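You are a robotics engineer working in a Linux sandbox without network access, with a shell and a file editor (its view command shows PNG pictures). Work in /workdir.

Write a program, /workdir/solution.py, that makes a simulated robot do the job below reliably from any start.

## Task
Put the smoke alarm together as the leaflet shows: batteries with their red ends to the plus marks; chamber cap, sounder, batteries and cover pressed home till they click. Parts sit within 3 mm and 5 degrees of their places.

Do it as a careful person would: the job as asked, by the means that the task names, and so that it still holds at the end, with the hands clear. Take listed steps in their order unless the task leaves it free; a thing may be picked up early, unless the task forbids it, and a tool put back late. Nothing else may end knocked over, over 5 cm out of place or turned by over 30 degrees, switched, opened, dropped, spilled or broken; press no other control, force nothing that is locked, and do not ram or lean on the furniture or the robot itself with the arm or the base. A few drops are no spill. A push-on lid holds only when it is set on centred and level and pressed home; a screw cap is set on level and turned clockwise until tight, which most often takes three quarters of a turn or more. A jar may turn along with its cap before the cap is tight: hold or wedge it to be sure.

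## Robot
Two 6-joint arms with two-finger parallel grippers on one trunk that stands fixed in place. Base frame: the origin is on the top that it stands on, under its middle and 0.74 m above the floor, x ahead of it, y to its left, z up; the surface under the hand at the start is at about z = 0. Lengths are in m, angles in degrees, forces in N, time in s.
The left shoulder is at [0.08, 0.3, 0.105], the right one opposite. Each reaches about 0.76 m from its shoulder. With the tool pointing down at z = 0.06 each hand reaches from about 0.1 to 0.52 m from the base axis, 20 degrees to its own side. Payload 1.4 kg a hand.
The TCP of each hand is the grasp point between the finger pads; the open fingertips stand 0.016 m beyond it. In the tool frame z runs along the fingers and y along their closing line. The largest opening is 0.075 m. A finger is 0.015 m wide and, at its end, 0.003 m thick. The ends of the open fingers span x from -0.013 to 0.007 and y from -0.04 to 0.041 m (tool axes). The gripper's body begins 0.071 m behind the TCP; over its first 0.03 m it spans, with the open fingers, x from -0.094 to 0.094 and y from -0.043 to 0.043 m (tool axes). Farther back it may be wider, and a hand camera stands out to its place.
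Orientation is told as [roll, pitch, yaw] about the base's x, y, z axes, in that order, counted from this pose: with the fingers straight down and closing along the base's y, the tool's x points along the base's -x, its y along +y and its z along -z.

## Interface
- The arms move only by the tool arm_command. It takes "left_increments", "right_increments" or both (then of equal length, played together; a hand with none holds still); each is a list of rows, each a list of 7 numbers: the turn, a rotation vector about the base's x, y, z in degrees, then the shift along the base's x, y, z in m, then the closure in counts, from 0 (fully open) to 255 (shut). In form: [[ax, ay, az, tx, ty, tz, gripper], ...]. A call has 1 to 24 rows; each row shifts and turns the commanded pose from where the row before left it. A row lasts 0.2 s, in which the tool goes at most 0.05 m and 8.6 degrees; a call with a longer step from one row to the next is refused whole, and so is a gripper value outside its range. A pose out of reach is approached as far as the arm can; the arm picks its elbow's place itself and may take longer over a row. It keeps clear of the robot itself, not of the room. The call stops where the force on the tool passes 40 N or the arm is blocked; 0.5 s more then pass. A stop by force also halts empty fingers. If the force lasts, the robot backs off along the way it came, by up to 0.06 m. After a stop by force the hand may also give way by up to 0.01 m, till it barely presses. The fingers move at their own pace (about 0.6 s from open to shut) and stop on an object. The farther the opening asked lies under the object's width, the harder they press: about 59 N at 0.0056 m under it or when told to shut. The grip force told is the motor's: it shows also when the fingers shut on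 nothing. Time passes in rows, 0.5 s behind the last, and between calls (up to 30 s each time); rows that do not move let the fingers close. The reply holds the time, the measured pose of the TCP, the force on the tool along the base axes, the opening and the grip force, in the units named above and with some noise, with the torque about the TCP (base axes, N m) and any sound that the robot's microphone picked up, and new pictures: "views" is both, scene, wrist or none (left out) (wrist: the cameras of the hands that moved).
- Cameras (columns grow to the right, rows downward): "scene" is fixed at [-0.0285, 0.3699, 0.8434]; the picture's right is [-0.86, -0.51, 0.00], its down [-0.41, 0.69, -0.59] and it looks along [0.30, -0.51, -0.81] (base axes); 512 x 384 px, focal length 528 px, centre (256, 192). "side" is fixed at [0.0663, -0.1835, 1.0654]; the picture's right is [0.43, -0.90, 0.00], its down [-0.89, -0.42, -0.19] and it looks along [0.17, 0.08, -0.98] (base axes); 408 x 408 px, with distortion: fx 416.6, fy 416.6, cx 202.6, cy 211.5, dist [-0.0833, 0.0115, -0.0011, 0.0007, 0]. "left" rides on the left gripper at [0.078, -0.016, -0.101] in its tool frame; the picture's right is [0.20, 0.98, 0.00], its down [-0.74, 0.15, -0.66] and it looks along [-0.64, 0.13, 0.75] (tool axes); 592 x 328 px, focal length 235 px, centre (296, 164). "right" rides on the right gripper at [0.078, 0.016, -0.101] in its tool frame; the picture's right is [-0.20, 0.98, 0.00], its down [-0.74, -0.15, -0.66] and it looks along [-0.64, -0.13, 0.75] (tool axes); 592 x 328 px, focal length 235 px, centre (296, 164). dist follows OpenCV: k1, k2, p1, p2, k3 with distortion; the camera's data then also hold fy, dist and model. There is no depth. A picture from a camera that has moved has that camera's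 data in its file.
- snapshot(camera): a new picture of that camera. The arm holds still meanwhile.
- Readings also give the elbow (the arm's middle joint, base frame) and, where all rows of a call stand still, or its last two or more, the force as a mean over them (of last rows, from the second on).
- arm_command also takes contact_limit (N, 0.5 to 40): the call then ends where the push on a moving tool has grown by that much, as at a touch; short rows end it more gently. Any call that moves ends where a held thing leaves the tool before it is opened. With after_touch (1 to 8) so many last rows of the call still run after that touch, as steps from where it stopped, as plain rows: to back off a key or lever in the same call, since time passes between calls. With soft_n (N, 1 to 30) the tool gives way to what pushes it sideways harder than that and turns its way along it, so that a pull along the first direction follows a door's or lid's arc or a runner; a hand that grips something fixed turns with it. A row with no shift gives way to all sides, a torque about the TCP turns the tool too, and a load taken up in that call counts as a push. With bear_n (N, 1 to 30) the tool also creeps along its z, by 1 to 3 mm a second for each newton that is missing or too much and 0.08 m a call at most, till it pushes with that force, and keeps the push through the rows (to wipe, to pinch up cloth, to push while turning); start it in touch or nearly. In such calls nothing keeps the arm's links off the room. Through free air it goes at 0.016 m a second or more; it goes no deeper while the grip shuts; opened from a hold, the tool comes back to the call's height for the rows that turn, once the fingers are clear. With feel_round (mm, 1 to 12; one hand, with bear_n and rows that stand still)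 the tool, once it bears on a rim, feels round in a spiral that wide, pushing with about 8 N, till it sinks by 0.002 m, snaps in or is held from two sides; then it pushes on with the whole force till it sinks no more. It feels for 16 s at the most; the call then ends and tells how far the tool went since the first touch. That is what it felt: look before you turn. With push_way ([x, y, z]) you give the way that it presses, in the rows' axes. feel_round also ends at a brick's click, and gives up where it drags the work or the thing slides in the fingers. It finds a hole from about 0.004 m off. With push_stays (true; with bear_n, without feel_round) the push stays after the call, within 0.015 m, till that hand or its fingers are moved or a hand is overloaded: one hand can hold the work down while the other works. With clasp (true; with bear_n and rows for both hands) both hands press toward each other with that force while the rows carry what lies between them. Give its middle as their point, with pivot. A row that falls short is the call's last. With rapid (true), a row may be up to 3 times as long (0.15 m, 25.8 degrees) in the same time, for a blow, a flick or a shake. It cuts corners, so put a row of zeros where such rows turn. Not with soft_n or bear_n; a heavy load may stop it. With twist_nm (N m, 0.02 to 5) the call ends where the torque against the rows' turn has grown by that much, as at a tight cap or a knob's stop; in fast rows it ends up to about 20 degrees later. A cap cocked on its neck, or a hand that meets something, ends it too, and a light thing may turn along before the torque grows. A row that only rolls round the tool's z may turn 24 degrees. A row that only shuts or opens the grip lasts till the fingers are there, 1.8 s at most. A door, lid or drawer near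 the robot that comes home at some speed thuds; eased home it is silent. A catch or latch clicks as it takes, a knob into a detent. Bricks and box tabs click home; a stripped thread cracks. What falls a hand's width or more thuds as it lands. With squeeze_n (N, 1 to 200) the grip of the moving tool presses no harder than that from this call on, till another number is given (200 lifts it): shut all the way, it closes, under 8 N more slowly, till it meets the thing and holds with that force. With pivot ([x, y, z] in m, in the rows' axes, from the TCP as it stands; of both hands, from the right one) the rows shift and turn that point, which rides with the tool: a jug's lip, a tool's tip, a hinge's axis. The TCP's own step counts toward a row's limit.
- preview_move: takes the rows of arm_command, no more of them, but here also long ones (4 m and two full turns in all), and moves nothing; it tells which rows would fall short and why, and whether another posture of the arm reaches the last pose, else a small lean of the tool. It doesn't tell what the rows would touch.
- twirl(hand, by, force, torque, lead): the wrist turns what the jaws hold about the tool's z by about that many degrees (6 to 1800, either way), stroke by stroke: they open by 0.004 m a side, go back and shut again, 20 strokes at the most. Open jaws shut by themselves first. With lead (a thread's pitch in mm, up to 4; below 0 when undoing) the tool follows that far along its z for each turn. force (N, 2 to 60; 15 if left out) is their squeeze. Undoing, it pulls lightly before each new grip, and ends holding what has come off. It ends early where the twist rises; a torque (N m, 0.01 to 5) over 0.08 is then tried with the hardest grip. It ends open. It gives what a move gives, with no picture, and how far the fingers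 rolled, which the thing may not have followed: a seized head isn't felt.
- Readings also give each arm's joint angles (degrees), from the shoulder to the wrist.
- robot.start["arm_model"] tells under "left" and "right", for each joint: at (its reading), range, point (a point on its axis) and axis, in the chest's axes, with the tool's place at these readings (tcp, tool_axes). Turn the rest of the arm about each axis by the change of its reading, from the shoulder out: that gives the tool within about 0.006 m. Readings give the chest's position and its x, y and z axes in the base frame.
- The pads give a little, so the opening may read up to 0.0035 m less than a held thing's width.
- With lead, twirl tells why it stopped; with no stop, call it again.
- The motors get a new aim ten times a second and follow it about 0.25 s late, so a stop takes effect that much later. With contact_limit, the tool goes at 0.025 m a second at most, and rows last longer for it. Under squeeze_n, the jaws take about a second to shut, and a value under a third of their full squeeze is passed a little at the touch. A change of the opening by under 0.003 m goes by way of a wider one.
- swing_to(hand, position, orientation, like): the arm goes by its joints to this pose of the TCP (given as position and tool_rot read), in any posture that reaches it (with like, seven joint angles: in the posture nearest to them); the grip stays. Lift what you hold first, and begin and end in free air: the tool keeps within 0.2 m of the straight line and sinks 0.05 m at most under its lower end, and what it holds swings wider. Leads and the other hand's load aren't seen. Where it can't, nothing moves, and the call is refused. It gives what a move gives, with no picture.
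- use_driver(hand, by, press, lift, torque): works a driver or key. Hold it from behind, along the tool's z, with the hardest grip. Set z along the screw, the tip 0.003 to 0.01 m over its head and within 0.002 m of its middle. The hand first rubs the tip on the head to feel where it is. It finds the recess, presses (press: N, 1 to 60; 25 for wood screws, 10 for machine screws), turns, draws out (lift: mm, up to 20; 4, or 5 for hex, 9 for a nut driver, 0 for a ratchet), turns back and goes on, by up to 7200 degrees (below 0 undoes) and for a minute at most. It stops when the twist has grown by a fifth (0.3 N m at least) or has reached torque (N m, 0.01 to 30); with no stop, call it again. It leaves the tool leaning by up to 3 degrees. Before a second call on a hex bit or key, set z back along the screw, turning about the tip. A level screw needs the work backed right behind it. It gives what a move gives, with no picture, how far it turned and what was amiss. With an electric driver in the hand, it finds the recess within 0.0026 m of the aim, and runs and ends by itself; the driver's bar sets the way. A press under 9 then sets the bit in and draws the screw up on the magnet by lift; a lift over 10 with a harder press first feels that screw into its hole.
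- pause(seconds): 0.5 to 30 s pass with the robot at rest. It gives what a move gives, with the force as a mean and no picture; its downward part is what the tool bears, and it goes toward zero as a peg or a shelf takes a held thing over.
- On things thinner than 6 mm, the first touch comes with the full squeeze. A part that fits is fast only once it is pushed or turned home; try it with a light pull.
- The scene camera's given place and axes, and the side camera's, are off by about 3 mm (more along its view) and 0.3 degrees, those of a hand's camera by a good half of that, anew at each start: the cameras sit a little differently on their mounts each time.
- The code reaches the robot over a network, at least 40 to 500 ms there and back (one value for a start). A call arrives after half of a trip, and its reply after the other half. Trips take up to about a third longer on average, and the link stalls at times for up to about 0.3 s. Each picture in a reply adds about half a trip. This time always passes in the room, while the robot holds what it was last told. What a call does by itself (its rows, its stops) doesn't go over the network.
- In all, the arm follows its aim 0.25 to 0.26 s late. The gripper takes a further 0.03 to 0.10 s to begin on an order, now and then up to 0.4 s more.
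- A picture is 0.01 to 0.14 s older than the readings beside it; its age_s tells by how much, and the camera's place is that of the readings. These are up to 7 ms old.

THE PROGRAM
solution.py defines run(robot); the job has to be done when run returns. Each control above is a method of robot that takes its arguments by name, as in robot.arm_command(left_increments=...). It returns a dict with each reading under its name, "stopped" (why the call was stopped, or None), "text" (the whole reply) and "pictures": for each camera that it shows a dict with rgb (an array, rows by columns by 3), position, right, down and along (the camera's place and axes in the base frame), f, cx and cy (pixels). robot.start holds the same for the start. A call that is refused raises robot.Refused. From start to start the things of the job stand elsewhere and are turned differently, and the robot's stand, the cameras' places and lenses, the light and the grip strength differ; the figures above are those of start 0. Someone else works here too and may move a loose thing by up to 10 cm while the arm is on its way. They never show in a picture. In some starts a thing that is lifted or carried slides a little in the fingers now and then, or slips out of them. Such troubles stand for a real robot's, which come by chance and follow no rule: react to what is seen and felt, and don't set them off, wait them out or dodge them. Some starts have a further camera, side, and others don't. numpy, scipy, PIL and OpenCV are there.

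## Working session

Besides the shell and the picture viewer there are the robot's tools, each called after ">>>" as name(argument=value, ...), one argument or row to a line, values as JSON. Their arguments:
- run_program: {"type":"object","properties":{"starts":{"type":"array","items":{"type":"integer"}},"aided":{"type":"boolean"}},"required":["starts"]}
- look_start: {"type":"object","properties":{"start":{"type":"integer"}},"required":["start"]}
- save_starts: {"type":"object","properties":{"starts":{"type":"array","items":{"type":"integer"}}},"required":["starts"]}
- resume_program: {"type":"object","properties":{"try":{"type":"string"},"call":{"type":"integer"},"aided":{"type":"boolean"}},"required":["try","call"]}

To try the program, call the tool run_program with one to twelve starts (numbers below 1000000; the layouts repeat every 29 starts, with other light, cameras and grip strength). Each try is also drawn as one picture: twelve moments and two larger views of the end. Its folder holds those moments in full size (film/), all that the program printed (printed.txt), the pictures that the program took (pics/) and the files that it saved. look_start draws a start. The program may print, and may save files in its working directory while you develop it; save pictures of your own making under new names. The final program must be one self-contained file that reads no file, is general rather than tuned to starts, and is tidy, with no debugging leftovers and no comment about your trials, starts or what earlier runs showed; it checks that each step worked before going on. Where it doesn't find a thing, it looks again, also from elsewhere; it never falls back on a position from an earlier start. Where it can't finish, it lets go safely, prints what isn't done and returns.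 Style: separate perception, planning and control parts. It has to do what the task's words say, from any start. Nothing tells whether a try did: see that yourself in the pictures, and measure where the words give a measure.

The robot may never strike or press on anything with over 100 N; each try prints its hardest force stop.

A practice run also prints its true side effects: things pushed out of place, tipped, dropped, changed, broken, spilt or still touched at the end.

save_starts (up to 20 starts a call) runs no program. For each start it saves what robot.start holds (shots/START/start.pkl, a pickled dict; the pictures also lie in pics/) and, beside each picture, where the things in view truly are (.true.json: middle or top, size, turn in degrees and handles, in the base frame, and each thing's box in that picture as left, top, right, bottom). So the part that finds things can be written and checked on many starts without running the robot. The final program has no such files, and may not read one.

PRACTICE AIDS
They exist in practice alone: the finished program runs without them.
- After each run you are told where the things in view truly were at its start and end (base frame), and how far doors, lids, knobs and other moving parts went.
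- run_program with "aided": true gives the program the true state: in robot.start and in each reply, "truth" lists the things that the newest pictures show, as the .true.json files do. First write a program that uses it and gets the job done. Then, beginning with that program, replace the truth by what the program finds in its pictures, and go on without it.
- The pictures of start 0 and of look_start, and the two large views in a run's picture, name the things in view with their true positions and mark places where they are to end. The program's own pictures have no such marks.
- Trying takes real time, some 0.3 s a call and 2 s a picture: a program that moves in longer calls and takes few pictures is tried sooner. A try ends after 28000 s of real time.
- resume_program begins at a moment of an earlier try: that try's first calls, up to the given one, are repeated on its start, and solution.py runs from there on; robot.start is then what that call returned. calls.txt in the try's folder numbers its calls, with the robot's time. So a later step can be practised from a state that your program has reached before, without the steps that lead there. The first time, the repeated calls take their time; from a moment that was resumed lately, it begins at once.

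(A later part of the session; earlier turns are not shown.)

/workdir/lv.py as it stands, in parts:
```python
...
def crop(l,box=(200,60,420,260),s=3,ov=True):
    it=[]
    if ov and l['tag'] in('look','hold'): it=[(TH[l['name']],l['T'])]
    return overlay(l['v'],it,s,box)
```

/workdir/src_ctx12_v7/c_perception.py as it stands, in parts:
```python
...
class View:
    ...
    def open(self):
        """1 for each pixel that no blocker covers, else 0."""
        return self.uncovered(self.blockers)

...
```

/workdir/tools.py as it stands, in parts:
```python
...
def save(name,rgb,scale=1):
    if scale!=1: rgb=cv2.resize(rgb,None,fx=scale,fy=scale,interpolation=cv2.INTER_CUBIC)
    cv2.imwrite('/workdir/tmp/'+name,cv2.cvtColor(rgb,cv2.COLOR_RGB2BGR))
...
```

View /workdir/tmp/a.png

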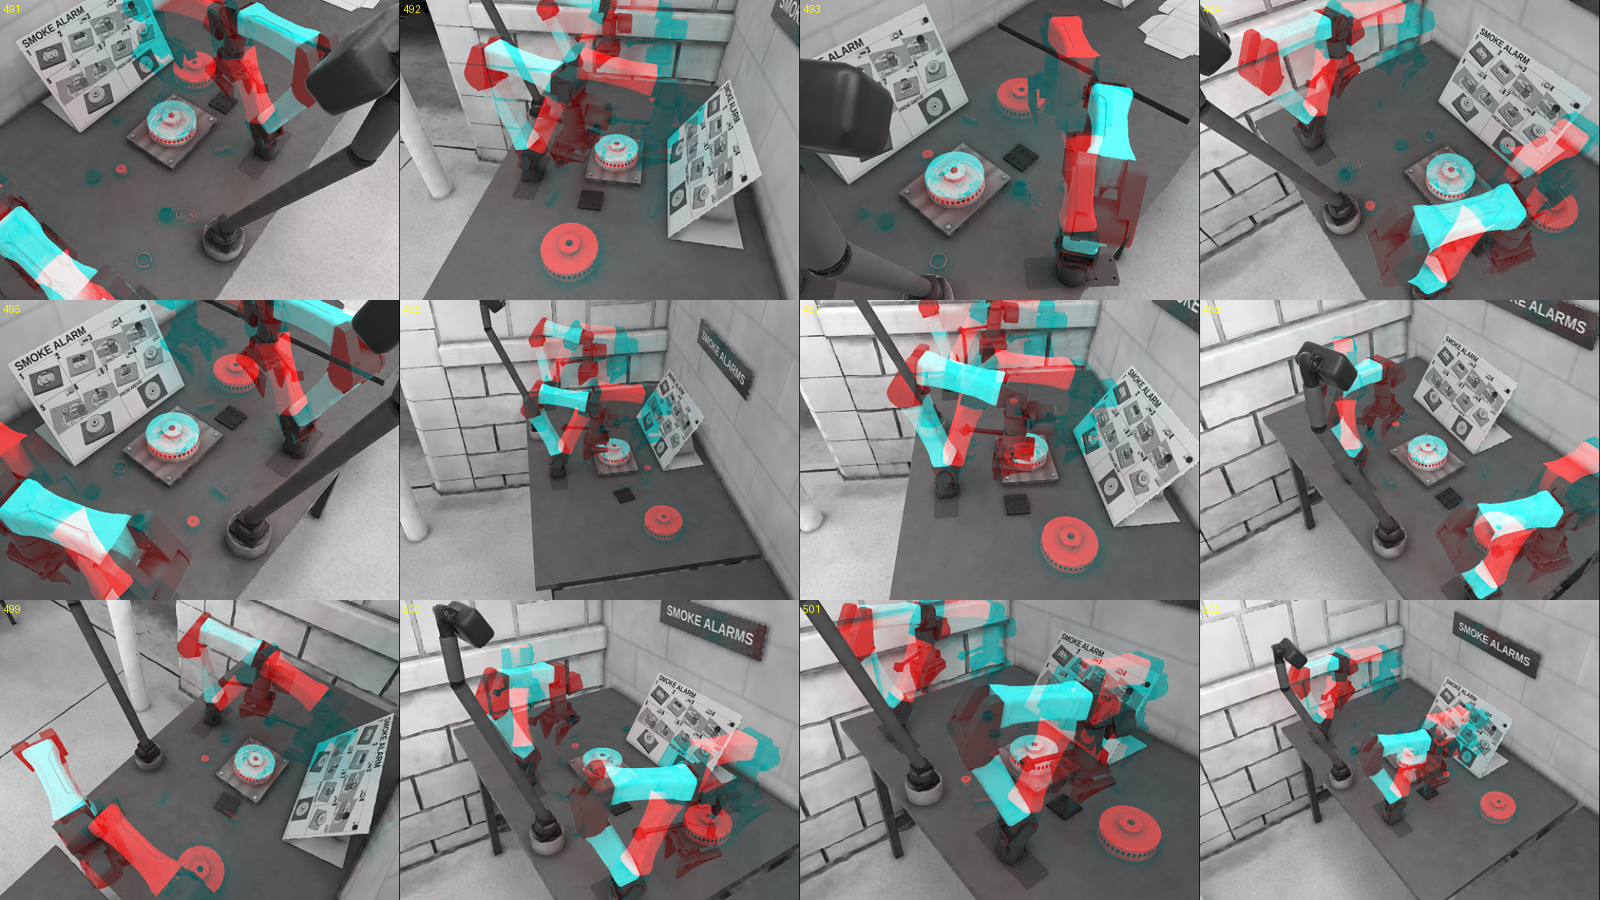

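```bash
cd /workdir && sed -n 1,150p runs/063_start494/calls.txt | cut -c1-200 | sed -n 25,145p
```

```text
25 52.0 s arm_command
26 53.1 s arm_command
27 54.5 s arm_command
28 56.3 s arm_command
29 57.1 s arm_command
30 57.5 s preview_move
31 62.1 s arm_command
32 62.9 s arm_command
33 64.8 s arm_command
34 65.6 s arm_command
35 67.2 s arm_command
36 68.2 s arm_command
37 69.3 s arm_command
38 70.2 s arm_command
39 71.2 s arm_command
40 72.0 s arm_command
41 73.7 s arm_command
42 74.5 s arm_command
43 76.1 s arm_command
44 77.1 s arm_command
45 78.1 s arm_command
46 79.1 s arm_command
47 80.2 s arm_command
48 81.0 s arm_command
49 83.1 s arm_command
50 83.9 s arm_command
51 85.5 s arm_command
52 86.5 s arm_command
53 87.5 s arm_command
54 88.5 s arm_command
55 89.5 s arm_command
56 90.3 s arm_command
57 92.5 s arm_command
58 93.3 s arm_command
59 95.0 s arm_command
60 96.0 s arm_command
61 97.0 s arm_command
62 98.0 s arm_command
63 99.0 s arm_command
64 99.7 s arm_command
65 102.0 s arm_command
66 102.8 s arm_command
67 104.5 s arm_command
68 105.5 s arm_command
69 106.5 s arm_command
70 107.5 s arm_command
71 108.4 s arm_command
72 109.4 s arm_command
73 110.4 s arm_command
74 111.4 s arm_command
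75 112.4 s arm_command
76 113.4 s arm_command
77 114.4 s arm_command
78 115.4 s arm_command
79 116.4 s arm_command
80 117.4 s arm_command
81 118.4 s arm_command
82 119.4 s arm_command
83 120.4 s arm_command
84 121.2 s arm_command
85 123.7 s arm_command
86 124.5 s arm_command
87 126.0 s arm_command
88 127.0 s arm_command
89 128.0 s arm_command
90 129.0 s arm_command
91 130.0 s arm_command
92 131.0 s arm_command
93 132.0 s arm_command
94 132.8 s arm_command
95 135.3 s arm_command
96 136.1 s arm_command
97 137.7 s arm_command
98 138.7 s arm_command
99 139.7 s arm_command
100 140.6 s arm_command
101 141.6 s arm_command
102 142.4 s arm_command
103 145.1 s arm_command
104 145.9 s arm_command
105 147.7 s arm_command
106 148.7 s arm_command
107 149.7 s arm_command
108 150.7 s arm_command
109 152.3 s arm_command
110 153.3 s arm_command
111 154.3 s arm_command
112 155.1 s arm_command
113 157.1 s pause
114 157.4 s preview_move
115 162.4 s arm_command
116 163.2 s arm_command
117 164.7 s arm_command
118 166.3 s arm_command
119 167.3 s arm_command
120 168.3 s arm_command
121 169.3 s arm_command
122 170.3 s arm_command
123 171.9 s arm_command
124 174.3 s arm_command
125 176.3 s arm_command
126 176.4 s preview_move
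127 179.4 s arm_command
128 180.2 s arm_command
129 182.8 s arm_command
130 183.6 s arm_command
131 185.8 s arm_command
132 186.6 s arm_command
133 187.7 s arm_command
134 189.1 s arm_command
135 190.9 s arm_command
136 191.7 s arm_command
137 192.6 s preview_move
138 197.4 s arm_command
139 198.2 s arm_command
140 200.4 s arm_command
141 201.2 s arm_command
142 202.6 s arm_command
143 203.6 s arm_command
144 204.6 s arm_command
145 205.5 s arm_command
```

```bash
cd /workdir && python3 - <<'E'
from PIL import Image,ImageDraw
import numpy as np
n=['026','029','031','036','040','042','052','061','071','080','101','104','113','122','133','138']
ims=[]
for k in n:
    im=Image.open(f'runs/063_start494/pics/{k}_right.png').convert('RGB').crop((96,0,496,328));ImageDraw.Draw(im).text((3,3),k,fill=(255,255,0));ims.append(np.array(im))
Image.fromarray(np.vstack([np.hstack(ims[k:k+4]) for k in range(0,16,4)])).save('tmp/c.png')
E
grep -n "does not go in" -B60 -A12 src/f_job.py | sed -n 1,170p
```

```text
198-
199-    def height(self, arm, goal):
200-        return (inv(goal) @ arm.tool @ arm.held)[Z, 3]
201-
202-    def lower(self, arm, goal, last):
203-        """Lowers the held part over a goal until it rests on something or is down to the last height."""
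204-        stalls = 0
205-        while stalls < 2 and self.height(arm, goal) > last:
206-            before = self.height(arm, goal)
207-            arm.step(shift(z=before - 2.5) @ goal @ inv(arm.held), force=2 * stalls)
208-            stalls = stalls + 1 if before - self.height(arm, goal) < 0.7 else 0
209-            note("lower", arm, goal)
210-
211-    def press(self, arm, seat):
212-        """Presses ever harder until the part has clicked and has then been bedded down, or until it gives way."""
213-        for force in range(6, 27, 4):
214-            clicked = arm.clicks
215-            arm.step(shift(z=self.height(arm, seat) - 1) @ seat @ inv(arm.held), force=force)
216-            note("press %d" % force, arm, seat)
217-            if (clicked and force >= arm.item.thing.bedding) or self.height(arm, seat) < -5:
218-                break
219-        arm.step(arm.tool, force=1)
220-
221-    def set_down(self, plan, goal):
222-        arm = plan.arm
223-        self.travel(arm, leaning(arm, shift(z=14) @ goal @ inv(arm.held)))
224-        self.check_hold(arm, arm.look())
225-        self.lower(arm, goal, -12)
226-        self.release(plan)
227-        plan.item.T = upright(goal)
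228-
229-    def put_aside(self, plan):
230-        """Puts a held part down where there is room for it or, with no way there, on what is under it."""
231-        arm = plan.arm
232-        for goal in resting_places(self.bench, plan)[:4]:
233-            with suppress(Blocked):
234-                return self.set_down(plan, goal)
235-        self.lower(arm, shift(z=-(arm.tool @ arm.held)[Z, 3]) @ arm.tool @ arm.held, -12)
236-        self.release(plan)
237-
238-    def insert(self, plan):
239-        arm, item, part, seat = plan.arm, plan.item, plan.item.thing, plan.goal
240-        hovers = leaning(arm, shift(z=np.arange(part.lead_in + 12, 95, 4)) @ seat @ inv(arm.held))
241-        self.travel(arm, hovers[np.argmax(self.bench.clearance(arm, hovers) > 7)])
242-        self.take_bearings(arm)
243-        arm.clicks = 0
244-        for aside in PROBES:
245-            goal = shift(*apply(turn(Z, heading(arm.tool[:3, X])), (*aside, 0))) @ seat
246-            arm.step(shift(z=part.lead_in + 4) @ goal @ inv(arm.held))
247-            self.take_bearings(arm)
248-            arm.settle(shift(z=part.lead_in + 2) @ goal @ inv(arm.held), 0.4, 3)
249-            self.lower(arm, goal, -6 if part.clicks else 2)
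250-            self.take_bearings(arm)
251-            if part.clicks and (arm.clicks or self.height(arm, seat) < part.catch):
252-                self.press(arm, seat)
253-                self.take_bearings(arm)
254-            note("seated", arm, seat)
255-            if arm.clicks if part.clicks else self.height(arm, seat) < part.catch:
256-                break
257-        else:
258:            raise Setback("the %s does not go in" % part.name)
259-        self.release(plan)
260-        self.confirm(arm, item, seat)
261-
262-    def confirm(self, arm, item, seat):
263-        """Counts a part as fitted if the camera shows it in its place, or if it has clicked and does not show out of place."""
264-        part = item.thing
265-        for rise in (0, 25):
266-            if rise:
267-                arm.step(arm.tool_at(leaning(arm, shift(z=rise) @ arm.tool)))
268-            item.T, item.fitted = seat, True
269-            view = self.take_bearings(arm)
270-            T, share = locate_seated(view, part, seat)
```

View /workdir/tmp/c.png

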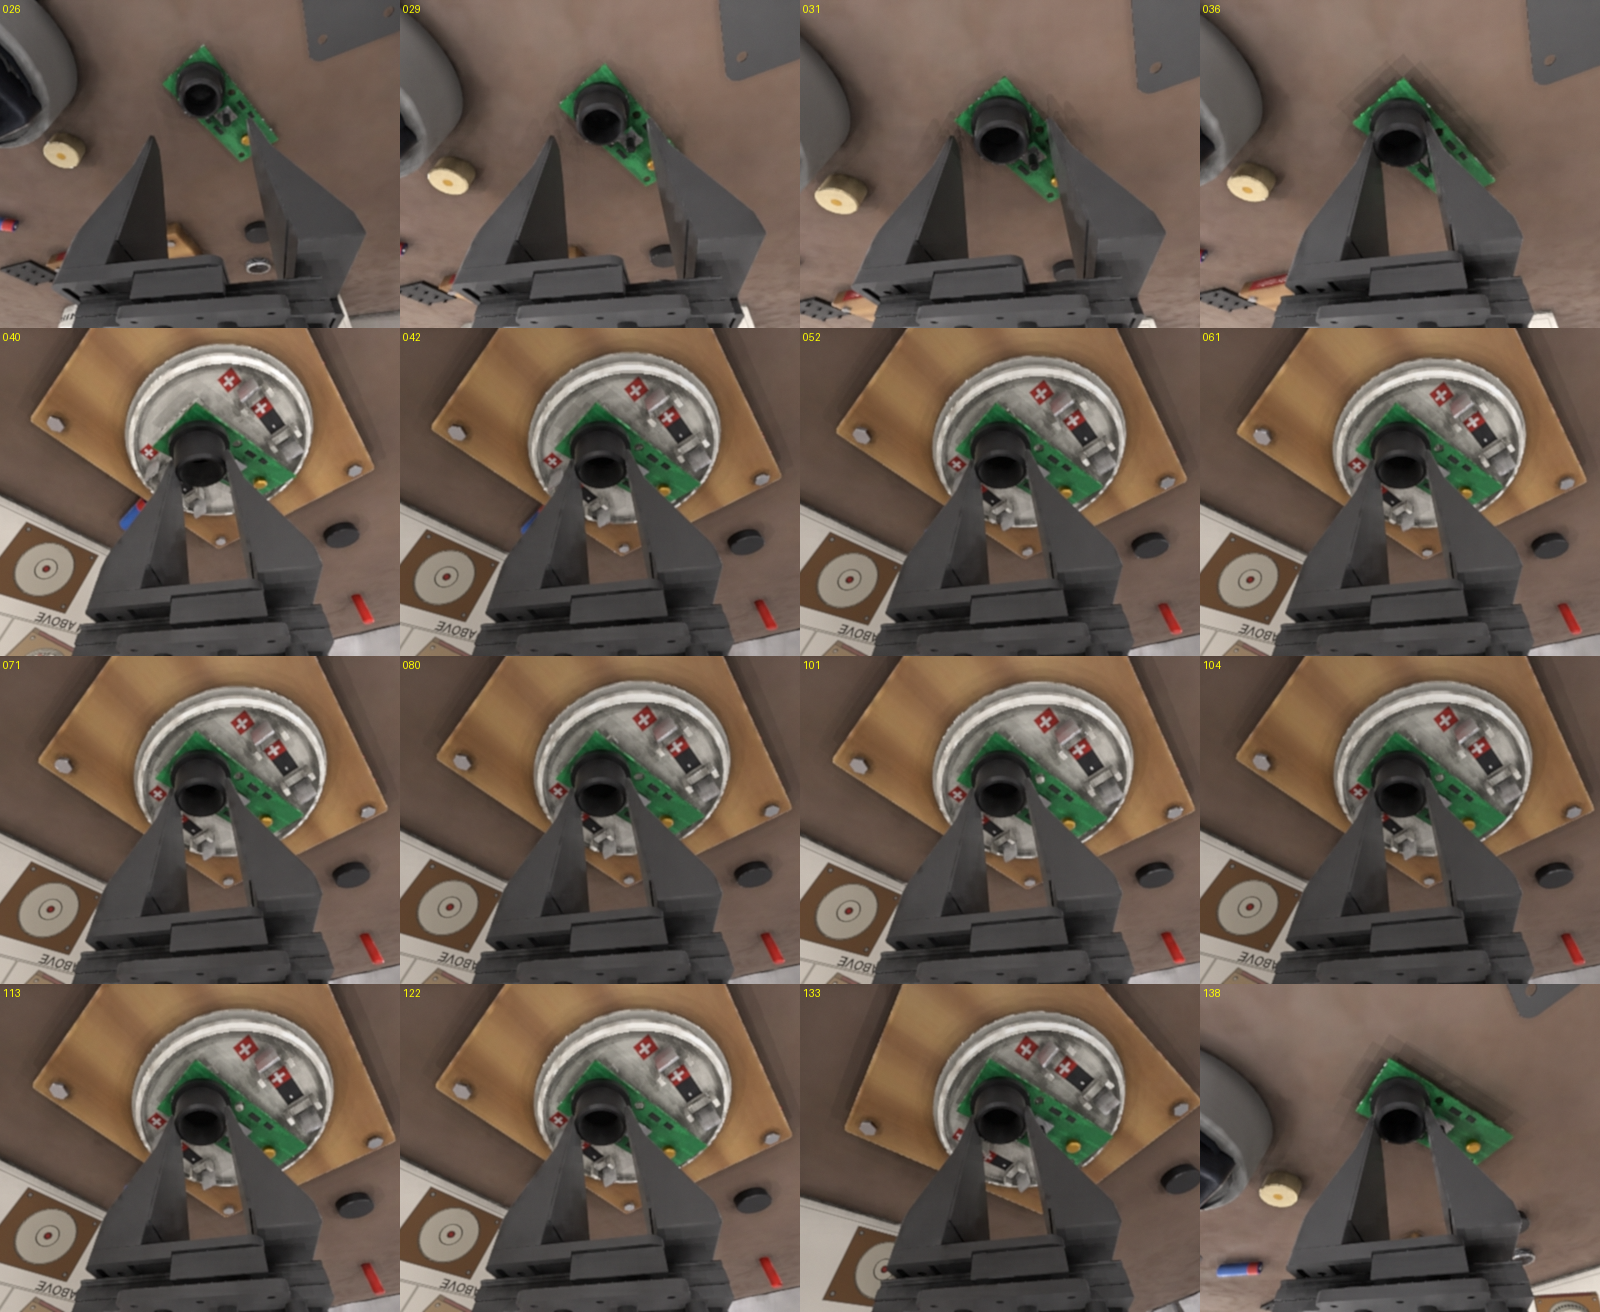

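```bash
cd /workdir && cat tmp/peek.py; sed -n 1,200p src/f_job.py
```

```text
import pickle
def run(robot):
    s=robot.start
    d=robot.snapshot(camera='left')
    print({k:v for k,v in s.items() if k.startswith('left_')},[(t['centre'],t.get('yaw'),t['tilt']) for t in d.get('truth',[]) if t['name']=='circuit board'])
from e_control import *  # BUILD-DROP
from notes import note  # BUILD-DROP


# =============================================================================
# The job
# =============================================================================

# Where a part is tried until it goes in: off its seat along and across the camera's line of sight.
PROBES = ((0, 0), (0, 0), (1.5, 0), (-1.5, 0), (0, 1.5), (0, -1.5), (3, 0), (-3, 0))
ATTEMPTS = 24


class Job:
    def __init__(self, robot):
        self.robot, self.bench = robot, Bench([Arm(robot, name) for name in SIDES])
        self.main = self.working = self.plan = None
        self.corrections = {name: np.eye(4) for name in robot.start["pictures"] if name not in SIDES}

    # ---- getting about

    def travel(self, arm, goal, onward=()):
        """Takes an arm to the goal by the first route that the robot allows, along with the postures that are to follow."""
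        barred = []
        for legs in plan_routes(self.bench, arm, goal, 14 if arm.sightings else 22, barred):
            barred.append(arm.first_barred(through(np.vstack([arm.aim, *legs, goal, *onward]))))
            if barred[-1] is None:
                return arm.follow(legs)
            if len(barred) > 30 or np.abs(through([goal, goal, *onward]) - barred[-1]).max(1).min() < 1:
                break
        raise Blocked("there is no free way for the %s arm" % arm.name)

    def draw_in(self, arm):
        """Pulls a hand straight back toward its shoulder, through room that the arm already takes up."""
        reach = turn(Z, arm.side * arm.joints[0]) @ shift(150, 0, 150) @ tool_down(0, 0)
        arm.follow([[arm.joints, np.r_[arm.solve(shift(*shoulder(arm.side)[:2]) @ reach)[:5], arm.joints[5]]]])
        arm.home = arm.joints

    def park(self, arm):
        """Folds an arm up where it is in the least way."""
        bearing, radius = (axis.ravel() for axis in np.meshgrid(np.arange(-45, 46, 15), (170, 200, 230)))
        tools = shift(*shoulder(arm.side)[:2]) @ turn(Z, arm.side * bearing) @ shift(radius - 44, 0, 130) @ DOWN
        joints = arm.solve(tools)
        merit = np.minimum(self.bench.clearance(arm, joints), 30) - 0.1 * np.abs(bearing + 15) - 0.02 * radius
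        self.travel(arm, joints[np.argmax(np.where(joint_room(joints) > 3, merit, -999))])
        arm.home = arm.joints

    def hand_over(self, arm):
        """Makes room for an arm by parking the other, and calibrates it before its first use."""
        if self.working not in (None, arm):
            self.park(self.working)
        self.working = arm
        if not arm.calibrated:
            self.bench.take_stock(self.calibrate(arm))

    # ---- looking

    def fixed_views(self, pictures=None):
        """A view from each fixed camera: of the given pictures, or of new ones."""
        blockers = ROBOT_FEET + [solid for arm in self.bench.arms for solid in arm.solids()]
        views = [View((pictures or self.robot.snapshot(camera=name)["pictures"])[name]) for name in self.corrections]
        return [View(view.picture, correction @ view.T, blockers) for view, correction in zip(views, self.corrections.values())]

    def wrist_view(self, arm):
        others = [solid for other in self.bench.arms if other is not arm for solid in other.solids()]
        return arm.look().behind(arm.solids()[:1] + others)

    def base_guesses(self, told):
        """Rough poses of the base: those that the fixed cameras told, then those found by turning the hand cameras about."""
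        yield from (base for base in told if base is not None)
        for spin in (0, -15, -30, -75, -100, 30, 75):
            for arm in self.bench.arms:
                before = arm.joints
                arm.follow([[before, np.r_[before[:5], spin]]])
                base = glimpse_base(self.wrist_view(arm))
                arm.follow([[arm.joints, before]])
                if base is not None:
                    yield base

    def calibrate(self, arm):
        """Looks at the base from several sides to learn where the hand and its camera truly are.

        The main arm thereby also tells where the base is. Returns the views.
        """
        bench, views, visited = self.bench, [], []
        doubt = 15 if arm is self.main else 0.01
        arm.grip(OPENING)
        while len(arm.sightings) < 4 or not views:
            target = apply(bench.base, (0, 0, FLOOR))
            options = viewpoints(bench, arm, target, (190, 230, 280, 350, 450), 15 if arm.sightings else 30)
            if len(views) > 8 or not len(options):
                raise Setback("the %s camera cannot make out the base" % arm.name)
            self.travel(arm, next_viewpoint(arm, options, target, visited))
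            views.append(self.wrist_view(arm))
            visited.append(arm.joints)
            camera = sight(views[-1], bench.assembly(), bench.base, 8 if arm.sightings else 25)
            if camera is not None:
                arm.sightings.append((arm.joints, inv(camera) @ bench.base))
                bench.base = arm.calibrate_joints(bench.base, doubt)
        arm.calibrate_mount(views)
        bench.base, arm.calibrated = arm.calibrate_joints(bench.base, doubt), True
        note("calibrated", arm.name, arm.errors, bench.base[:2, 3], heading(bench.base[:3, X]))
        return [view.seen_from(arm.tool_at(joints) @ arm.mount) for view, joints in zip(views, visited)]

    def seek(self, item):
        """Looks for an item with all cameras, from ever new places, until it shows."""
        bench, spots = self.bench, table_spots(self.bench)
        weights = np.ones(len(spots))
        for T in item.trace + item.misses[-1:]:
            weights += 30 * np.exp(-(norm(spots[:, :2] - T[:2, 3], axis=1) / 130) ** 2)
        arms = sorted(bench.arms, key=lambda arm: arm is not self.working)
        bench.take_stock(self.fixed_views())
        for arm in [arms[0]] * 4 + [arms[1]] * 3:
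            if item.T is None:
                self.hand_over(arm)
            if item.T is None:
                arm.grip(OPENING)
                posture = lookout(bench, arm, spots, weights)
                with suppress(Blocked):
                    self.travel(arm, posture)
                bench.take_stock([self.wrist_view(arm)] + self.fixed_views())
                weights = weights * np.where(in_sight(bench, arm, posture, spots), 0.05, 1)
                note("stock", "seek")
        if item.T is None:
            raise Setback("the %s cannot be found" % item.thing.name)

    def close_look(self, item, view, doubt):
        """Corrects the pose of a loose part from a view at close range; it may lie on the rest, which is too flat to hide it."""
        T, share = locate(view.behind(self.bench.solids(item, self.bench.rest)), item.thing, item.T, doubt)
        note("look", item, view, T, share)
        if share < 0.45:
            item.lose(item.T)
            self.bench.take_stock([view])
            raise Surprise("the %s is not where it was" % item.thing.name)
        before, item.T, item.doubt = item.T, T, 3
        if norm(gap(before, T)[3:]) > 90:
            raise Surprise("the %s lies the other way round" % item.thing.name)

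    def check_hold(self, arm, view):
        """Measures how the part sits in the fingers."""
        T, share = locate_held(View(view.picture, arm.mount, hand_solids(arm.opening)), arm.item.thing, arm.held)
        note("hold", arm, view, T, share)
        if share > 0.65:
            arm.hold(arm.item, T)

    def take_bearings(self, arm):
        """Ties the arm's model to the base as the camera sees it, and checks on what the hand holds."""
        view = arm.look()
        if arm.item:
            self.check_hold(arm, view)
            view = view.behind(placed(arm.item.thing.solids, arm.tool @ arm.held))
        camera = sight(view, self.bench.assembly(), self.bench.base, 3)
        note("bearings", arm, view, camera)
        if camera is None:
            return view
        arm.anchor(camera)
        return view.seen_from(camera)

    # ---- handling parts

    def pick(self, plan):
        arm, item, part, grip = plan.arm, plan.item, plan.item.thing, plan.grip
        item.T = plan.start
        arm.grip(plan.opening)
        descent = leaning(arm, shift(z=np.linspace(CRUISE + 4 - grip.tips[Z], -1, 5)) @ item.T @ grip.T)
        self.travel(arm, descent[0], descent[1:])
        view = self.wrist_view(arm)
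        item.doubt += 5
        self.bench.take_stock([view])
        note("stock", "hover")
        if distance(item.T, plan.start) > 30 or norm(gap(item.T, plan.start)[3:]) > 30:
            raise Surprise("the %s lies otherwise than thought" % part.name)
        self.close_look(item, view, 10)
        if not still_possible(self.bench, plan):
            raise Surprise("there is no room for the hand at the %s" % part.name)
        arm.settle(arm.tool_at(leaning(arm, shift(z=part.height + 6 - grip.tips[Z]) @ item.T @ grip.T)), 3, 3)
        self.close_look(item, arm.look(), 3)
        arm.step(shift(z=2) @ item.T @ grip.T)
        self.close_look(item, arm.look(), 1.5)
        arm.settle(item.T @ grip.T, 0.7)
        arm.grip(0)
        if abs(arm.opening + 1.6 - grip.width) > 2.5:
            raise Setback("the hand missed the %s" % part.name)
        plan.start, item.T = item.T @ grip.swing, None
        held = inv(arm.tool) @ plan.start
        arm.hold(item, shift(y=-apply(held, grip.tips)[Y]) @ held)
        arm.step(arm.tool_at(leaning(arm, shift(*drifts(self.bench, arm)[0] + (0, 0, 18)) @ arm.tool)))
        self.check_hold(arm, arm.look())
        if plan.final and apply(inv(arm.held), (3, 0, FINGERTIP))[Z] < -2:
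            raise Surprise("the %s sits too deep in the fingers" % part.name)

    def release(self, plan):
        arm, item = plan.arm, plan.item
        item.T, item.trust, item.doubt = arm.tool @ arm.held, 0.9, 6
        arm.hold(None, None)
        arm.grip(min(plan.grip.width + 7, OPENING))
        arm.step(arm.tool_at(leaning(arm, shift(z=item.thing.height + 12 - plan.grip.tips[Z]) @ arm.tool)))

    def height(self, arm, goal):
        return (inv(goal) @ arm.tool @ arm.held)[Z, 3]
```

```bash
cd /workdir && sed -n 260,460p src/f_job.py; cat build.py
```

```text
        self.confirm(arm, item, seat)

    def confirm(self, arm, item, seat):
        """Counts a part as fitted if the camera shows it in its place, or if it has clicked and does not show out of place."""
        part = item.thing
        for rise in (0, 25):
            if rise:
                arm.step(arm.tool_at(leaning(arm, shift(z=rise) @ arm.tool)))
            item.T, item.fitted = seat, True
            view = self.take_bearings(arm)
            T, share = locate_seated(view, part, seat)
            note("look", item, view, T, share)
            if share > 0.42 and distance(T, seat) < 5 and norm(gap(T, seat)[3:]) < 4:
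                item.T = T if part is CIRCUIT else seat
                return
        if share > 0.42 or not part.clicks:
            item.fitted = False
            self.close_look(item, view, 8)
            raise Setback("the %s does not sit in its place" % part.name)

    def recover(self):
        """After a setback: puts down a part that is held, and opens a hand that holds nothing."""
        plan = self.plan
        if plan is None:
            return
        arm = plan.arm
        arm.rest()
        if arm.emptied:
            plan.item.lose(arm.tool @ arm.held)
            arm.hold(None, None)
        if arm.item:
            self.put_aside(plan)
        if arm.closure == 255:
            arm.grip(plan.opening)
        self.plan = None

    # ---- the steps

    def verify_base(self, guesses, views):
        """Calibrates the arm that is nearer to the base, going on to the next guess while none has been borne out."""
        bench = self.bench
        if not (self.main and self.main.sightings):
            base = next(guesses, None)
            if base is None:
                raise Setback("the base of the alarm cannot be seen")
            bench.base, bench.leaflet = base, find_leaflet(views, base)
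            for arm in bench.arms:
                arm.home = arm.joints
            self.main = self.working = min(bench.arms, key=lambda arm: norm(shoulder(arm.side) - base[:3, 3]))
        return self.calibrate(self.main)

    def prepare(self):
        """Draws the arms in, finds the base and the other things, and calibrates one arm."""
        bench, earlier = self.bench, self.fixed_views(self.robot.start["pictures"])
        for arm in bench.arms:
            self.draw_in(arm)
        views = self.fixed_views()
        told = [find_base(pair) for pair in zip(earlier, views)]
        guesses = self.base_guesses(told)
        close_views = self.persist(lambda: self.verify_base(guesses, views), 6, "the base could not be made out")
        for name, base in zip(self.corrections, told):
            if base is not None and distance(base, bench.base) < 30:
                self.corrections[name] = shift(*(bench.base - base)[:3, 3])
        bench.take_stock([View(view.picture, correction @ view.T, view.blockers)
                          for view, correction in zip(views, self.corrections.values())] + close_views)
        note("stock", "first")

    def advance(self, part, seat):
        """Takes a part to its seat or nearer to it. Returns whether it has been fitted."""
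        self.recover()
        item = min((item for item in self.bench.items if item.thing is part and not item.fitted),
                   key=lambda item: np.inf if item.T is None else distance(item.T, seat))
        if item.T is None:
            self.seek(item)
        plan = plan_next(self.bench, self.main, item, seat) or plan_nearby(self.bench, self.main, item, seat)
        if plan is None:
            item.lose(item.T)
            raise Setback("the %s seems to be out of reach" % part.name)
        if not plan.arm.calibrated:
            self.hand_over(plan.arm)
            return False
        self.hand_over(plan.arm)
        self.plan = plan
        note("plan", plan)
        try:
            self.pick(plan)
            if plan.final:
                self.insert(plan)
            else:
                self.set_down(plan, plan.goal)
        except Setback as setback:
            if not isinstance(setback, Surprise):
                item.failures.append(plan.arm.solve((plan.goal if plan.arm.item else plan.start) @ plan.grip.T))
            raise
        self.plan = None
        return item.fitted

    def persist(self, action, attempts, complaint):
        """Repeats an action, whatever goes wrong in it, until it gives a result."""
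        for _ in range(attempts):
            try:
                result = action()
                if result:
                    return result
            except Exception as trouble:
                print("Setback: %s." % trouble)
                note("Setback:", trouble, "" if isinstance(trouble, Setback) else __import__("traceback").format_exc())
        raise Setback(complaint)

    def install(self, part, host, place):
        count, seat = len(self.bench.fitted()), self.bench.seat(host, place)
        self.persist(lambda: len(self.bench.fitted()) > count or self.advance(part, seat),
                     ATTEMPTS, "the %s could not be fitted" % part.name)

    def withdraw(self):
        """Lets go of whatever is held and takes the hand clear."""
        self.recover()
        if self.working:
            self.park(self.working)
        return True

    def finish(self):
        try:
            self.persist(self.withdraw, 4, "the hand could not be taken clear")
        except Setback as setback:
            print("Stopped: %s." % setback)
            for arm in self.bench.arms:
                arm.grip(min(arm.opening + 10, OPENING))


def run(robot):
    job = Job(robot)
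    try:
        job.prepare()
        for step in STEPS:
            job.install(*step)
        print("The smoke alarm is assembled.")
    except Setback as setback:
        left = [part.name for part, _, _ in STEPS[len(job.bench.fitted()):]]
        print("Stopped: %s. Not fitted: %s." % (setback, ", ".join(left)))
    finally:
        job.finish()
"concatenates src into one file: python3 build.py [out]"
import sys,glob,re
out=[]
for f in sorted(glob.glob('/workdir/src/[a-f]_*.py')):
    lines=[l for l in open(f).read().split('\n') if 'BUILD-DROP' not in l and not l.strip().startswith('note(')]
    out.append('\n'.join(lines).strip('\n'))
text='\n\n\n'.join(out)+'\n'
compile(text,'solution','exec')
open(sys.argv[1] if len(sys.argv)>1 else '/workdir/solution.py','w').write(text)
print(len(text.split('\n')),'lines; longest',max(map(len,text.split('\n'))))
```

```bash
cd /workdir && ls *.py tmp/*.py | tr '\n' ' '; echo; ls -t *.py | head -12; ls runs/063_start494; cat replay.py 2>/dev/null | head -80
```

```text
armlib.py ba0.py ba1.py ba2.py blend.py build.py cal0.py cal1.py cal2.py cal3.py det0.py det1.py det2.py devrun.py dv.py e1.py e2.py e3.py e4.py e5.py e6.py ed.py fing.py inner.py kin0.py lint.py lv.py p0.py p1.py p2.py p3.py p4.py p5.py pb.py q1.py q10.py q2.py q3.py q4.py q5.py q6.py q7.py q8.py q9.py r1.py r10.py r11.py r12.py r12b.py r12c.py r13.py r14.py r2.py r3.py r4.py r5.py r6.py r7.py r8.py r9.py s1.py s2.py s3.py s4.py solution.py summ.py t8.py t9.py tmp/built.py tmp/built_v1.py tmp/built_v2.py tmp/built_v3.py tmp/built_v4.py tmp/built_v5.py tmp/built_v6.py tmp/built_v7.py tmp/dev_solution.py tmp/drv_steps.py tmp/peek.py tmp/seek_test.py tmp/window.py tmp/x.py tools.py u1.py u2.py u3.py u4.py u5.py u6.py v.py vis0.py 
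solution.py
u6.py
u5.py
e6.py
e5.py
u4.py
e4.py
e3.py
u3.py
e2.py
u2.py
u1.py
calls.txt
film
film.png
pics
printed.txt
solution.py
```

```bash
cd /workdir && cat src/b_things.py
```

```text
from a_geometry import *  # BUILD-DROP


# =============================================================================
# What the things look like
# =============================================================================
# An outline is an array with one row for each sample of an edge: its point, the
# edge's direction, a direction across it, and weights on red, green and blue that
# grow that way (all zero where any change of colour will do).

ANY, LIGHTER, GREENER, REDDER, BLUER, WOODIER, BROWNER = (
    (0, 0, 0), (0, 1, 0), (-0.7, 1, -0.3), (1, -1, 0), (0, 0, 1), (0.7, 0.3, -1), (0.7, 0, -1))


def samples(points, along, across, change):
    return np.hstack(np.broadcast_arrays(points, along, across, change)).astype(float)


def line(start, end, across, count, change=ANY, spare=0.12):
    start, way = np.array(start, float), np.subtract(end, start)
    points = start + way * np.linspace(spare, 1 - spare, count)[:, None]
    return samples(points, way / norm(way), across, change)


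def rectangle(x, y, half_x, half_y, z, count, change=ANY, spare=0.12):
    """Its colour change is the one met going outward."""
    corners = [(x + a * half_x, y + b * half_y, z) for a, b in ((1, -1), (1, 1), (-1, 1), (-1, -1))]
    ways = ((1, 0, 0), (0, 1, 0), (-1, 0, 0), (0, -1, 0))
    return np.vstack([line(corners[k], corners[(k + 1) % 4], ways[k], count, change, spare)
                      for k in range(4)])


def circle(radius, z, count, change=ANY, x=0.0, y=0.0):
    """Its colour change is the one met going outward."""
    out = ring_points(1, 0, count)
    return samples(out * radius + (x, y, z), np.cross((0, 0, 1), out), out, change)


def facing(outline, eye):
    return ((eye - outline[:, :3]) * outline[:, 6:9]).sum(1) > 0


def near(outline, eye):
    return outline[facing(outline, eye)]


def far(outline, eye):
    return outline[~facing(outline, eye)]


def flanks(radius, zs, eye, count, change=ANY, x=0.0, y=0.0):
    """The two lines along which an upright cylinder stands out from what lies behind it."""
    way = eye - (x, y, 0)
    spread = np.degrees(np.arccos(min(1, radius / norm(way[:2]))))
    outs = [turn(Z, heading(way) + k * spread)[:3, X] for k in (-1, 1)]
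    return np.vstack([line(*[out * radius + (x, y, z) for z in zs], out, count, change) for out in outs])


def silhouette(radius, zs, eye, count, change=ANY, x=0.0, y=0.0):
    return np.vstack([near(circle(radius, zs[0], count, change, x, y), eye),
                      far(circle(radius, zs[1], count, change, x, y), eye),
                      flanks(radius, zs, eye, int((zs[1] - zs[0]) / 3), change, x, y)])


def moved(outline, T):
    R = T[:3, :3].T
    return np.hstack([apply(T, outline[:, :3]), outline[:, 3:6] @ R, outline[:, 6:9] @ R, outline[:, 9:]])


def less(change):
    return -np.array(change)


class Thing:
    """A rigid thing: its coloured solids and its outline as seen from an eye in its own frame."""

    def __init__(self, name, solids, outline=None, round=False):
        self.name, self.solids, self.outline, self.round = name, solids, outline, round
        self.corners = np.vstack([np.zeros(3)] + [solid.corners for solid in solids])
        self.height, self.radius = self.corners[:, Z].max(), norm(self.corners[:, :2], axis=1).max()


def fingers_outline(eye):
    edges = []
    for k in (-1, 1):
        for start, end, across, count in (
                ((8.5, 1.4, 11.1), (8.5, 4.9, -8), (0, k, 0), 12), ((8.5, 5, -12), (8.4, 21, -50), (0, k, 0), 12),
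                ((8.5, 0.6, 11.1), (8.5, 2.4, 11.1), (0, 0, 1), 4), ((-4.6, -1, 10), (-20.1, -0.7, -7), (-1, 0, 0), 8),
                ((-21.9, -0.4, -9), (-45.8, 1.2, -36), (-1, 0, 0), 8)):
            edges.append(line(*(np.array([start, end]) + (0, OPENING / 2, 0)) * (1, k, 1), across, count))
    return np.vstack(edges)


OPEN_FINGERS = Thing("fingers", [], fingers_outline)

# The base: origin on the table under the middle of the white dish, plus marks toward -y.
BOARD_HALF, BOARD_TOP, FLANGE, FLOOR, RIM, BAY_X = (87.2, 109.1), 18.3, 22.3, 27.7, 30.8, 44.0
PINS = ((-15, -12), (15, 46))
BOLTS = [(x, y) for x in (-73, 73) for y in (-94.9, 94.9)]


def base_outline(eye):
    rim = circle(66.8, RIM, 90, less(BLUER))
    steepness = ((rim[:, :3] - eye) * rim[:, 6:9]).sum(1) / (eye[Z] - RIM)
    edges = [far(rectangle(0, 0, *BOARD_HALF, BOARD_TOP, 36, less(WOODIER), 0.04), eye),
             near(rectangle(0, 0, *BOARD_HALF, 0.4, 16, less(WOODIER), 0.04), eye), rim[steepness > 0.45],
             far(circle(71.4, FLANGE, 90, WOODIER), eye), near(circle(71.4, BOARD_TOP, 90, WOODIER), eye)]
    edges += [far(circle(5.1, 23.3, 6, WOODIER, x, y), eye) for x, y in BOLTS] * 3
    for x in (-BAY_X, BAY_X):
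        strip = np.vstack([rectangle(x, -10, 5.8, 6, FLOOR, 5, LIGHTER), rectangle(x, 5, 5.8, 9, FLOOR, 7, LIGHTER)])
        plus = rectangle(np.copysign(38.27, x), -36.45, 5.3, 5.3, FLOOR, 5, LIGHTER)
        edges += [strip[strip[:, 6] != 0], plus, line((x - 6, -3.1, FLOOR), (x + 6, -3.1, FLOOR), (0, -1, 0), 5, REDDER)]
    return np.vstack(edges)


BASE = Thing("base", [block((-87.2, 87.2), (-109.1, 109.1), (0, BOARD_TOP), "wood"),
                      drum(69, (BOARD_TOP, FLOOR - 0.2), "white")]
             + [block((x - 10, x + 10), (y - 3, y + 3), (FLOOR, 40)) for x in (-BAY_X, BAY_X) for y in (-17.6, 17.6)]
             + [block((x - 6, x + 6), (y - 2, y + 2), (FLOOR, 45)) for x in (-BAY_X, BAY_X) for y in (-26.5, 26.5)]
             + [block((x - 6, x + 6), (-15, 15), (FLOOR - 1, FLOOR)) for x in (-BAY_X, BAY_X)]
             + [drum(2.4, (FLOOR, 40), x=x, y=y) for x, y in PINS], base_outline)


def tool_down(yaw, pitch=0):
    """The tool's orientation; a positive pitch swings the fingers away from the camera."""
    return turn(Z, yaw) @ turn(Y, -np.asarray(pitch)) @ DOWN


# A fine grip will put a part in; a rough one only moves it to another place on the table,
# and an awkward one does so where no other will.
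FINE, ROUGH, AWKWARD = range(3)


class Grip:
    """A way to hold a part: where the fingertips go, how wide it is there, and how the tool stands.

    Fingers that come with a roll, with a skew or off to one side swing the part along as they
    close, and the grip then becomes a plain one. Where the part is curved, fingers that slant
    reach a little farther, so that their pads straddle its widest place.
    """

    def __init__(self, tips, width, curved, yaw, pitch, roll=0, skew=0, aside=0, rank=FINE, cost=0):
        self.tips, self.width, self.rank = np.array(tips, float), width, rank
        self.span = (width + 8 * abs(np.sin(np.radians(skew)))) / np.cos(np.radians(skew)) + 2 * abs(aside)
        askew = shift(*tips) @ turn(Z, yaw + skew) @ turn(X, roll) @ shift(y=aside)
        farther = curved * np.interp(pitch, (-40, -20, 0, 20, 40), (-6, -3.5, 0, 1, 4))
        self.T = askew @ shift(farther) @ tool_down(0, pitch) @ shift(-3, 0, -FINGERTIP)
        self.swing = askew @ turn(Z, -yaw) @ shift(*-self.tips)
        self.closed = Grip(tips, width, curved, yaw, pitch) if roll or skew or aside else self
        self.cost = cost + 0.3 * min(abs(pitch), 30) + 0.1 * (abs(roll) + abs(skew) + abs(aside)) + 2 * rank


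def grips(tips, width, yaws=(0,), rank=FINE, rolls=(0,), skews=(0,), aside=0, curved=True, cost=0):
    return [Grip(tips, width, curved, yaw, pitch, roll, skew, aside, max(rank, abs(pitch) // 10 - 2), cost)
            for yaw, roll, skew, pitch in product(yaws, rolls, skews, range(-40, 41, 10))]


def disc_grips(height, width):
    """The grips on a flat round part, which slides on the table when one finger meets it first."""
    aside = (OPENING - 10 - width) / 2
    return grips((0, 0, height), width) + [
        grip for k in (-1, 1) for z, roll, cost in ((height, 0, 2), (6.5, -6, 5))
        for grip in grips((0, 0, z), width, rank=AWKWARD, rolls=(k * roll,), aside=k * aside, cost=cost)]


class Part(Thing):
    """A part of the alarm, with its origin under its middle, and how it is handled.

    lead_in: how far over its seat it first meets something; catch: how far over its seat
    it may come to rest when it has found its way in; bedding: the push that sets it level after its click.
    """

    def __init__(self, name, solids, outline, grips, lead_in, catch, clicks=False, bedding=0, round=True):
        super().__init__(name, solids, outline, round)
        self.grips, self.lead_in, self.catch, self.clicks, self.bedding = grips, lead_in, catch, clicks, bedding
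        self.spins = turn(Z, np.arange(0, 360, 15 if round else 360))
        self.in_hand = self.in_place = self

    def on_any_ground(self):
        """The part as it looks against something other than the table."""
        return Thing(self.name, self.solids, lambda eye: self.outline(eye) * np.repeat((1, 0), (9, 3)))


CHAMBER_Y, POST_Y = -32.0, 32.0
CHIPS = ((-16, 14.45, 3.5), (-15, 1.45, 4.5), (14, 8.45, 5.5), (15, -4.55, 2.5))


def circuit_outline(eye):
    return np.vstack([far(rectangle(0, 0, 21, 53, 2, 22, less(GREENER), 0.05), eye),
                      near(rectangle(0, 0, 21, 53, 1.5, 22, less(GREENER), 0.05), eye),
                      *[circle(3.05, 2, 10, GREENER, x, y) for x, y in PINS],
                      circle(12.3, 26, 36, LIGHTER, y=CHAMBER_Y), far(circle(15.5, 24, 30, y=CHAMBER_Y), eye),
                      near(circle(18.7, 2, 30, GREENER, y=CHAMBER_Y), eye),
                      far(rectangle(0, 0, 7.05, 7.05, 6.2, 4, GREENER), eye),
                      far(circle(4.9, 6.8, 16, less(REDDER), y=POST_Y), eye)]
                     + [rectangle(x, y, 2, half, 3.1, 2, GREENER, 0.3) for x, y, half in CHIPS])


CIRCUIT = Part("circuit board",
               [block((-21, 21), (-53, 53), (0, 2), "green"), drum(15.5, (2, 24), "dark", y=CHAMBER_Y),
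                drum(13.5, (24, 26), "dark", y=CHAMBER_Y), drum(18.7, (2, 7), "dark", y=CHAMBER_Y),
                block((-7, 7), (-7, 7), (2, 6.2)), drum(3.5, (6, 17)), drum(4.9, (2, 7), y=POST_Y)],
               circuit_outline,
               grips((0, CHAMBER_Y, 12), 31, np.r_[-135:-44:15]) + grips((0, CHAMBER_Y, 12), 31, np.r_[45:136:15], cost=2)
               + grips((0, CHAMBER_Y, 18), 31, np.r_[-30:31:15, 150:211:15], ROUGH)
               + grips((0, 0, 3), 14, (90,), AWKWARD) + grips((0, POST_Y, 3), 10, np.r_[0:360:30], AWKWARD),
               lead_in=9, catch=4, round=False)


def screen_outline(eye):
    return np.vstack([near(circle(18.95, 0, 50, BROWNER), eye), far(circle(18.9, 9.4, 50, BROWNER), eye),
                      circle(16, 9.7, 50, less(BROWNER))])


SCREEN = Part("insect screen", [drum(18.9, (0, 9), "dark"), drum(18.9, (9, 9.5), "glint"), drum(15.5, (9, 9.6))],
              screen_outline, disc_grips(2, 38), lead_in=19, catch=6)

CAP = Part("chamber cap", [drum(18.8, (0, 10.7), "dark"), drum(17.5, (10, 12), "dark")],
           lambda eye: silhouette(18.9, (0, 10.75), eye, 60, (1.4, 0.6, -2)),
           disc_grips(3.5, 38), lead_in=10, catch=5, clicks=True)


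def screen_rim(eye):
    rim = circle(16, 9.7, 70, LIGHTER)
    return rim[rim[:, 6:8] @ eye[:2] > 0.3 * norm(eye[:2])]


SCREEN.in_hand, SCREEN.in_place = SCREEN.on_any_ground(), Thing(SCREEN.name, [], screen_rim)
CAP.in_hand = CAP.in_place = CAP.on_any_ground()

SOUNDER = Part("sounder", [drum(15, (0, 15), "cream"), drum(14, (15, 16), "cream"), drum(3.9, (15, 16.1))],
               lambda eye: np.vstack([silhouette(15.05, (0, 14.95), eye, 50), circle(3.87, 16.15, 20, BLUER)]),
               disc_grips(4, 30), lead_in=6, catch=3.5, clicks=True)

PLUNGER = Part("plunger", [drum(8, (0, 41), "red"), drum(6.3, (41, 43), "red")],
               lambda eye: silhouette(8, (0, 41), eye, 30, less(REDDER)), grips((0, 0, 22), 16), lead_in=11, catch=5)

# A battery lies along its y, with the red end toward -y.
CELL_AXES = shift(z=7.3) @ turn(X, 90)
# Turned by this, it has its blue length where it was and its red end on the other side.
END_FOR_END = shift(y=11.95) @ turn(Z, 180)


def battery_outline(eye):
    eye = apply(inv(CELL_AXES), eye)
    ends = [(11.8, (1, 0, -1), near), (23.75, less(REDDER), near), (-23.75, (-1, 0, 1), near if eye[Z] > -24 else far)]
    edges = [flanks(7.3, (-23, 11), eye, 14, less(BLUER)), flanks(7.3, (12, 23), eye, 4, less(REDDER))]
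    for z, change, seen in ends + [(23.75, (1, 0, -1), far)] * int(eye[Z] > 24):
        edges.append(seen(circle(7.3, z, 24, change), eye))
        edges[-1][:, 6:9] = (0, 0, 1)
    return moved(np.vstack(edges), CELL_AXES)


BATTERY = Part("battery", placed([drum(7.3, (-23.75, 11.8), "blue"), drum(7.3, (11.8, 23.75), "red")], CELL_AXES),
               battery_outline,
               grips((0, 0, 2.5), 14.5, (-90, 90), curved=False) + grips((0, -1, 3), 50, (0, 180), ROUGH, curved=False)
               + [grip for y in (-14, 14) for grip in grips((0, y, 2.5), 14.5, (-90, 90), ROUGH, curved=False)
                  + grips((0, y, 4), 14.5, (-90, 90), AWKWARD, (-10, 0, 10), (-32, -16, 0, 16, 32), curved=False)],
               lead_in=15, catch=9, clicks=True, bedding=18, round=False)


def cover_outline(eye):
    top = circle(71, 37.8, 100, less(BLUER))
    return np.vstack([top if norm(eye[:2]) < 90 else far(top, eye),
                      far(circle(26.9, 52.2, 50, less(LIGHTER)), eye), near(circle(9.05, 54, 24, LIGHTER), eye)])


COVER = Part("cover", [drum(71, (0, 30)), drum(71, (30, 37.8), "white"), drum(69, (37, 40), "white"),
                       drum(26.9, (40, 52), "white"), drum(25, (52, 53.9), "white"), drum(9, (53, 54))],
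             cover_outline, grips((0, 0, 42), 54), lead_in=12, catch=6.5, clicks=True)

# The steps of the leaflet: each part, and its seat on the base or on the circuit board.
STEPS = ((CIRCUIT, BASE, (0, 0, 30.7)), (SCREEN, CIRCUIT, (0, CHAMBER_Y, 7)), (CAP, CIRCUIT, (0, CHAMBER_Y, 16.5)),
         (SOUNDER, CIRCUIT, (0, POST_Y, 2)), (PLUNGER, CIRCUIT, (0, 0, 6.2)),
         (BATTERY, BASE, (BAY_X, 1, 29.8)), (BATTERY, BASE, (-BAY_X, 1, 29.8)), (COVER, BASE, (0, 0, FLANGE)))

# The leaflet leans on an easel that faces its -x. The sheet's own x runs up its slope.
SHEET = shift(-96.4, 0, 5.4) @ turn(Y, -60)


def leaflet_outline(eye):
    return moved(np.vstack([line((0, -210.4, 0), (0, 210.4, 0), (1, 0, 0), 40, LIGHTER, 0.02)]
                           + [line((0, y, 0), (297, y, 0), (0, -y / 210, 0), 24, LIGHTER, 0.02) for y in (-210.4, 210.4)]), SHEET)


LEAFLET = Thing("leaflet", [Solid([(x, y, z) for y in (-210, 210) for x, z in ((-96, 0), (-96, 5), (54, 265), (97, 0))])],
                leaflet_outline)

# Fields on the sheet: from and to along x, from and to along y, and whether they are light or dark.
PRINT = ((2, 9, -205, 205, 1), (12, 85, 162, 205, 1), (12, 75, -52, 40, 1), (12, 85, -205, -150, 1), (275, 292, -205, -15, 1),
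         (14, 76, -141, -60, -1), (18, 72, 60, 140, -1), (200, 248, 110, 185, -1), (186, 228, -198, -4, -1),
         (98, 138, 4, 196, -1), (-8, -30, -205, -70, -1), (-8, -30, -70, 70, -1), (-8, -30, 70, 205, -1))

BATTERY_REST = Thing("battery rest", [block((-34, 34), (-35, 35), (0, 6), "dark"), block((-25, 25), (-28, 28), (6, 11), "dark")])

# The loose things in the order in which they are looked for: their main colour, the size
# and the height of its patch, and the least rating that counts as a find.
HALLMARKS = {COVER: ("white", 65, 38, 0.42), BATTERY: ("blue", 12, 10, 0.36), CIRCUIT: ("green", 30, 2, 0.36),
             BATTERY_REST: ("dark", 38, 6, 0.48), SOUNDER: ("cream", 15, 11, 0.38), PLUNGER: ("red", 12, 25, 0.5),
             SCREEN: ("glint", 26, 9, 0.475), CAP: ("dark", 19, 9, 0.44)}

# The surroundings in the frame of the base, and the robot's fixed parts in its own.
ANY_EASEL = Solid([(x, y, z) for y in (-370, 370) for x, z in ((105, 0), (220, 267), (425, 267), (425, 0))])
WALLS = [block((425, 900), (-2000, 2000), (0, 2000)), block((-2000, 2000), (610, 900), (0, 2000))]
ROBOT_FEET = [drum(60, (0, 70)), Solid(np.vstack([ring_points(42, 60, 8), ring_points(52, 600, 8, x=-220)]))] + [
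    solid for y in (-300, 300) for solid in (drum(44, (0, 110), x=60, y=y), block((24, 96), (y - 100, y + 100), (0, 2)))]
```

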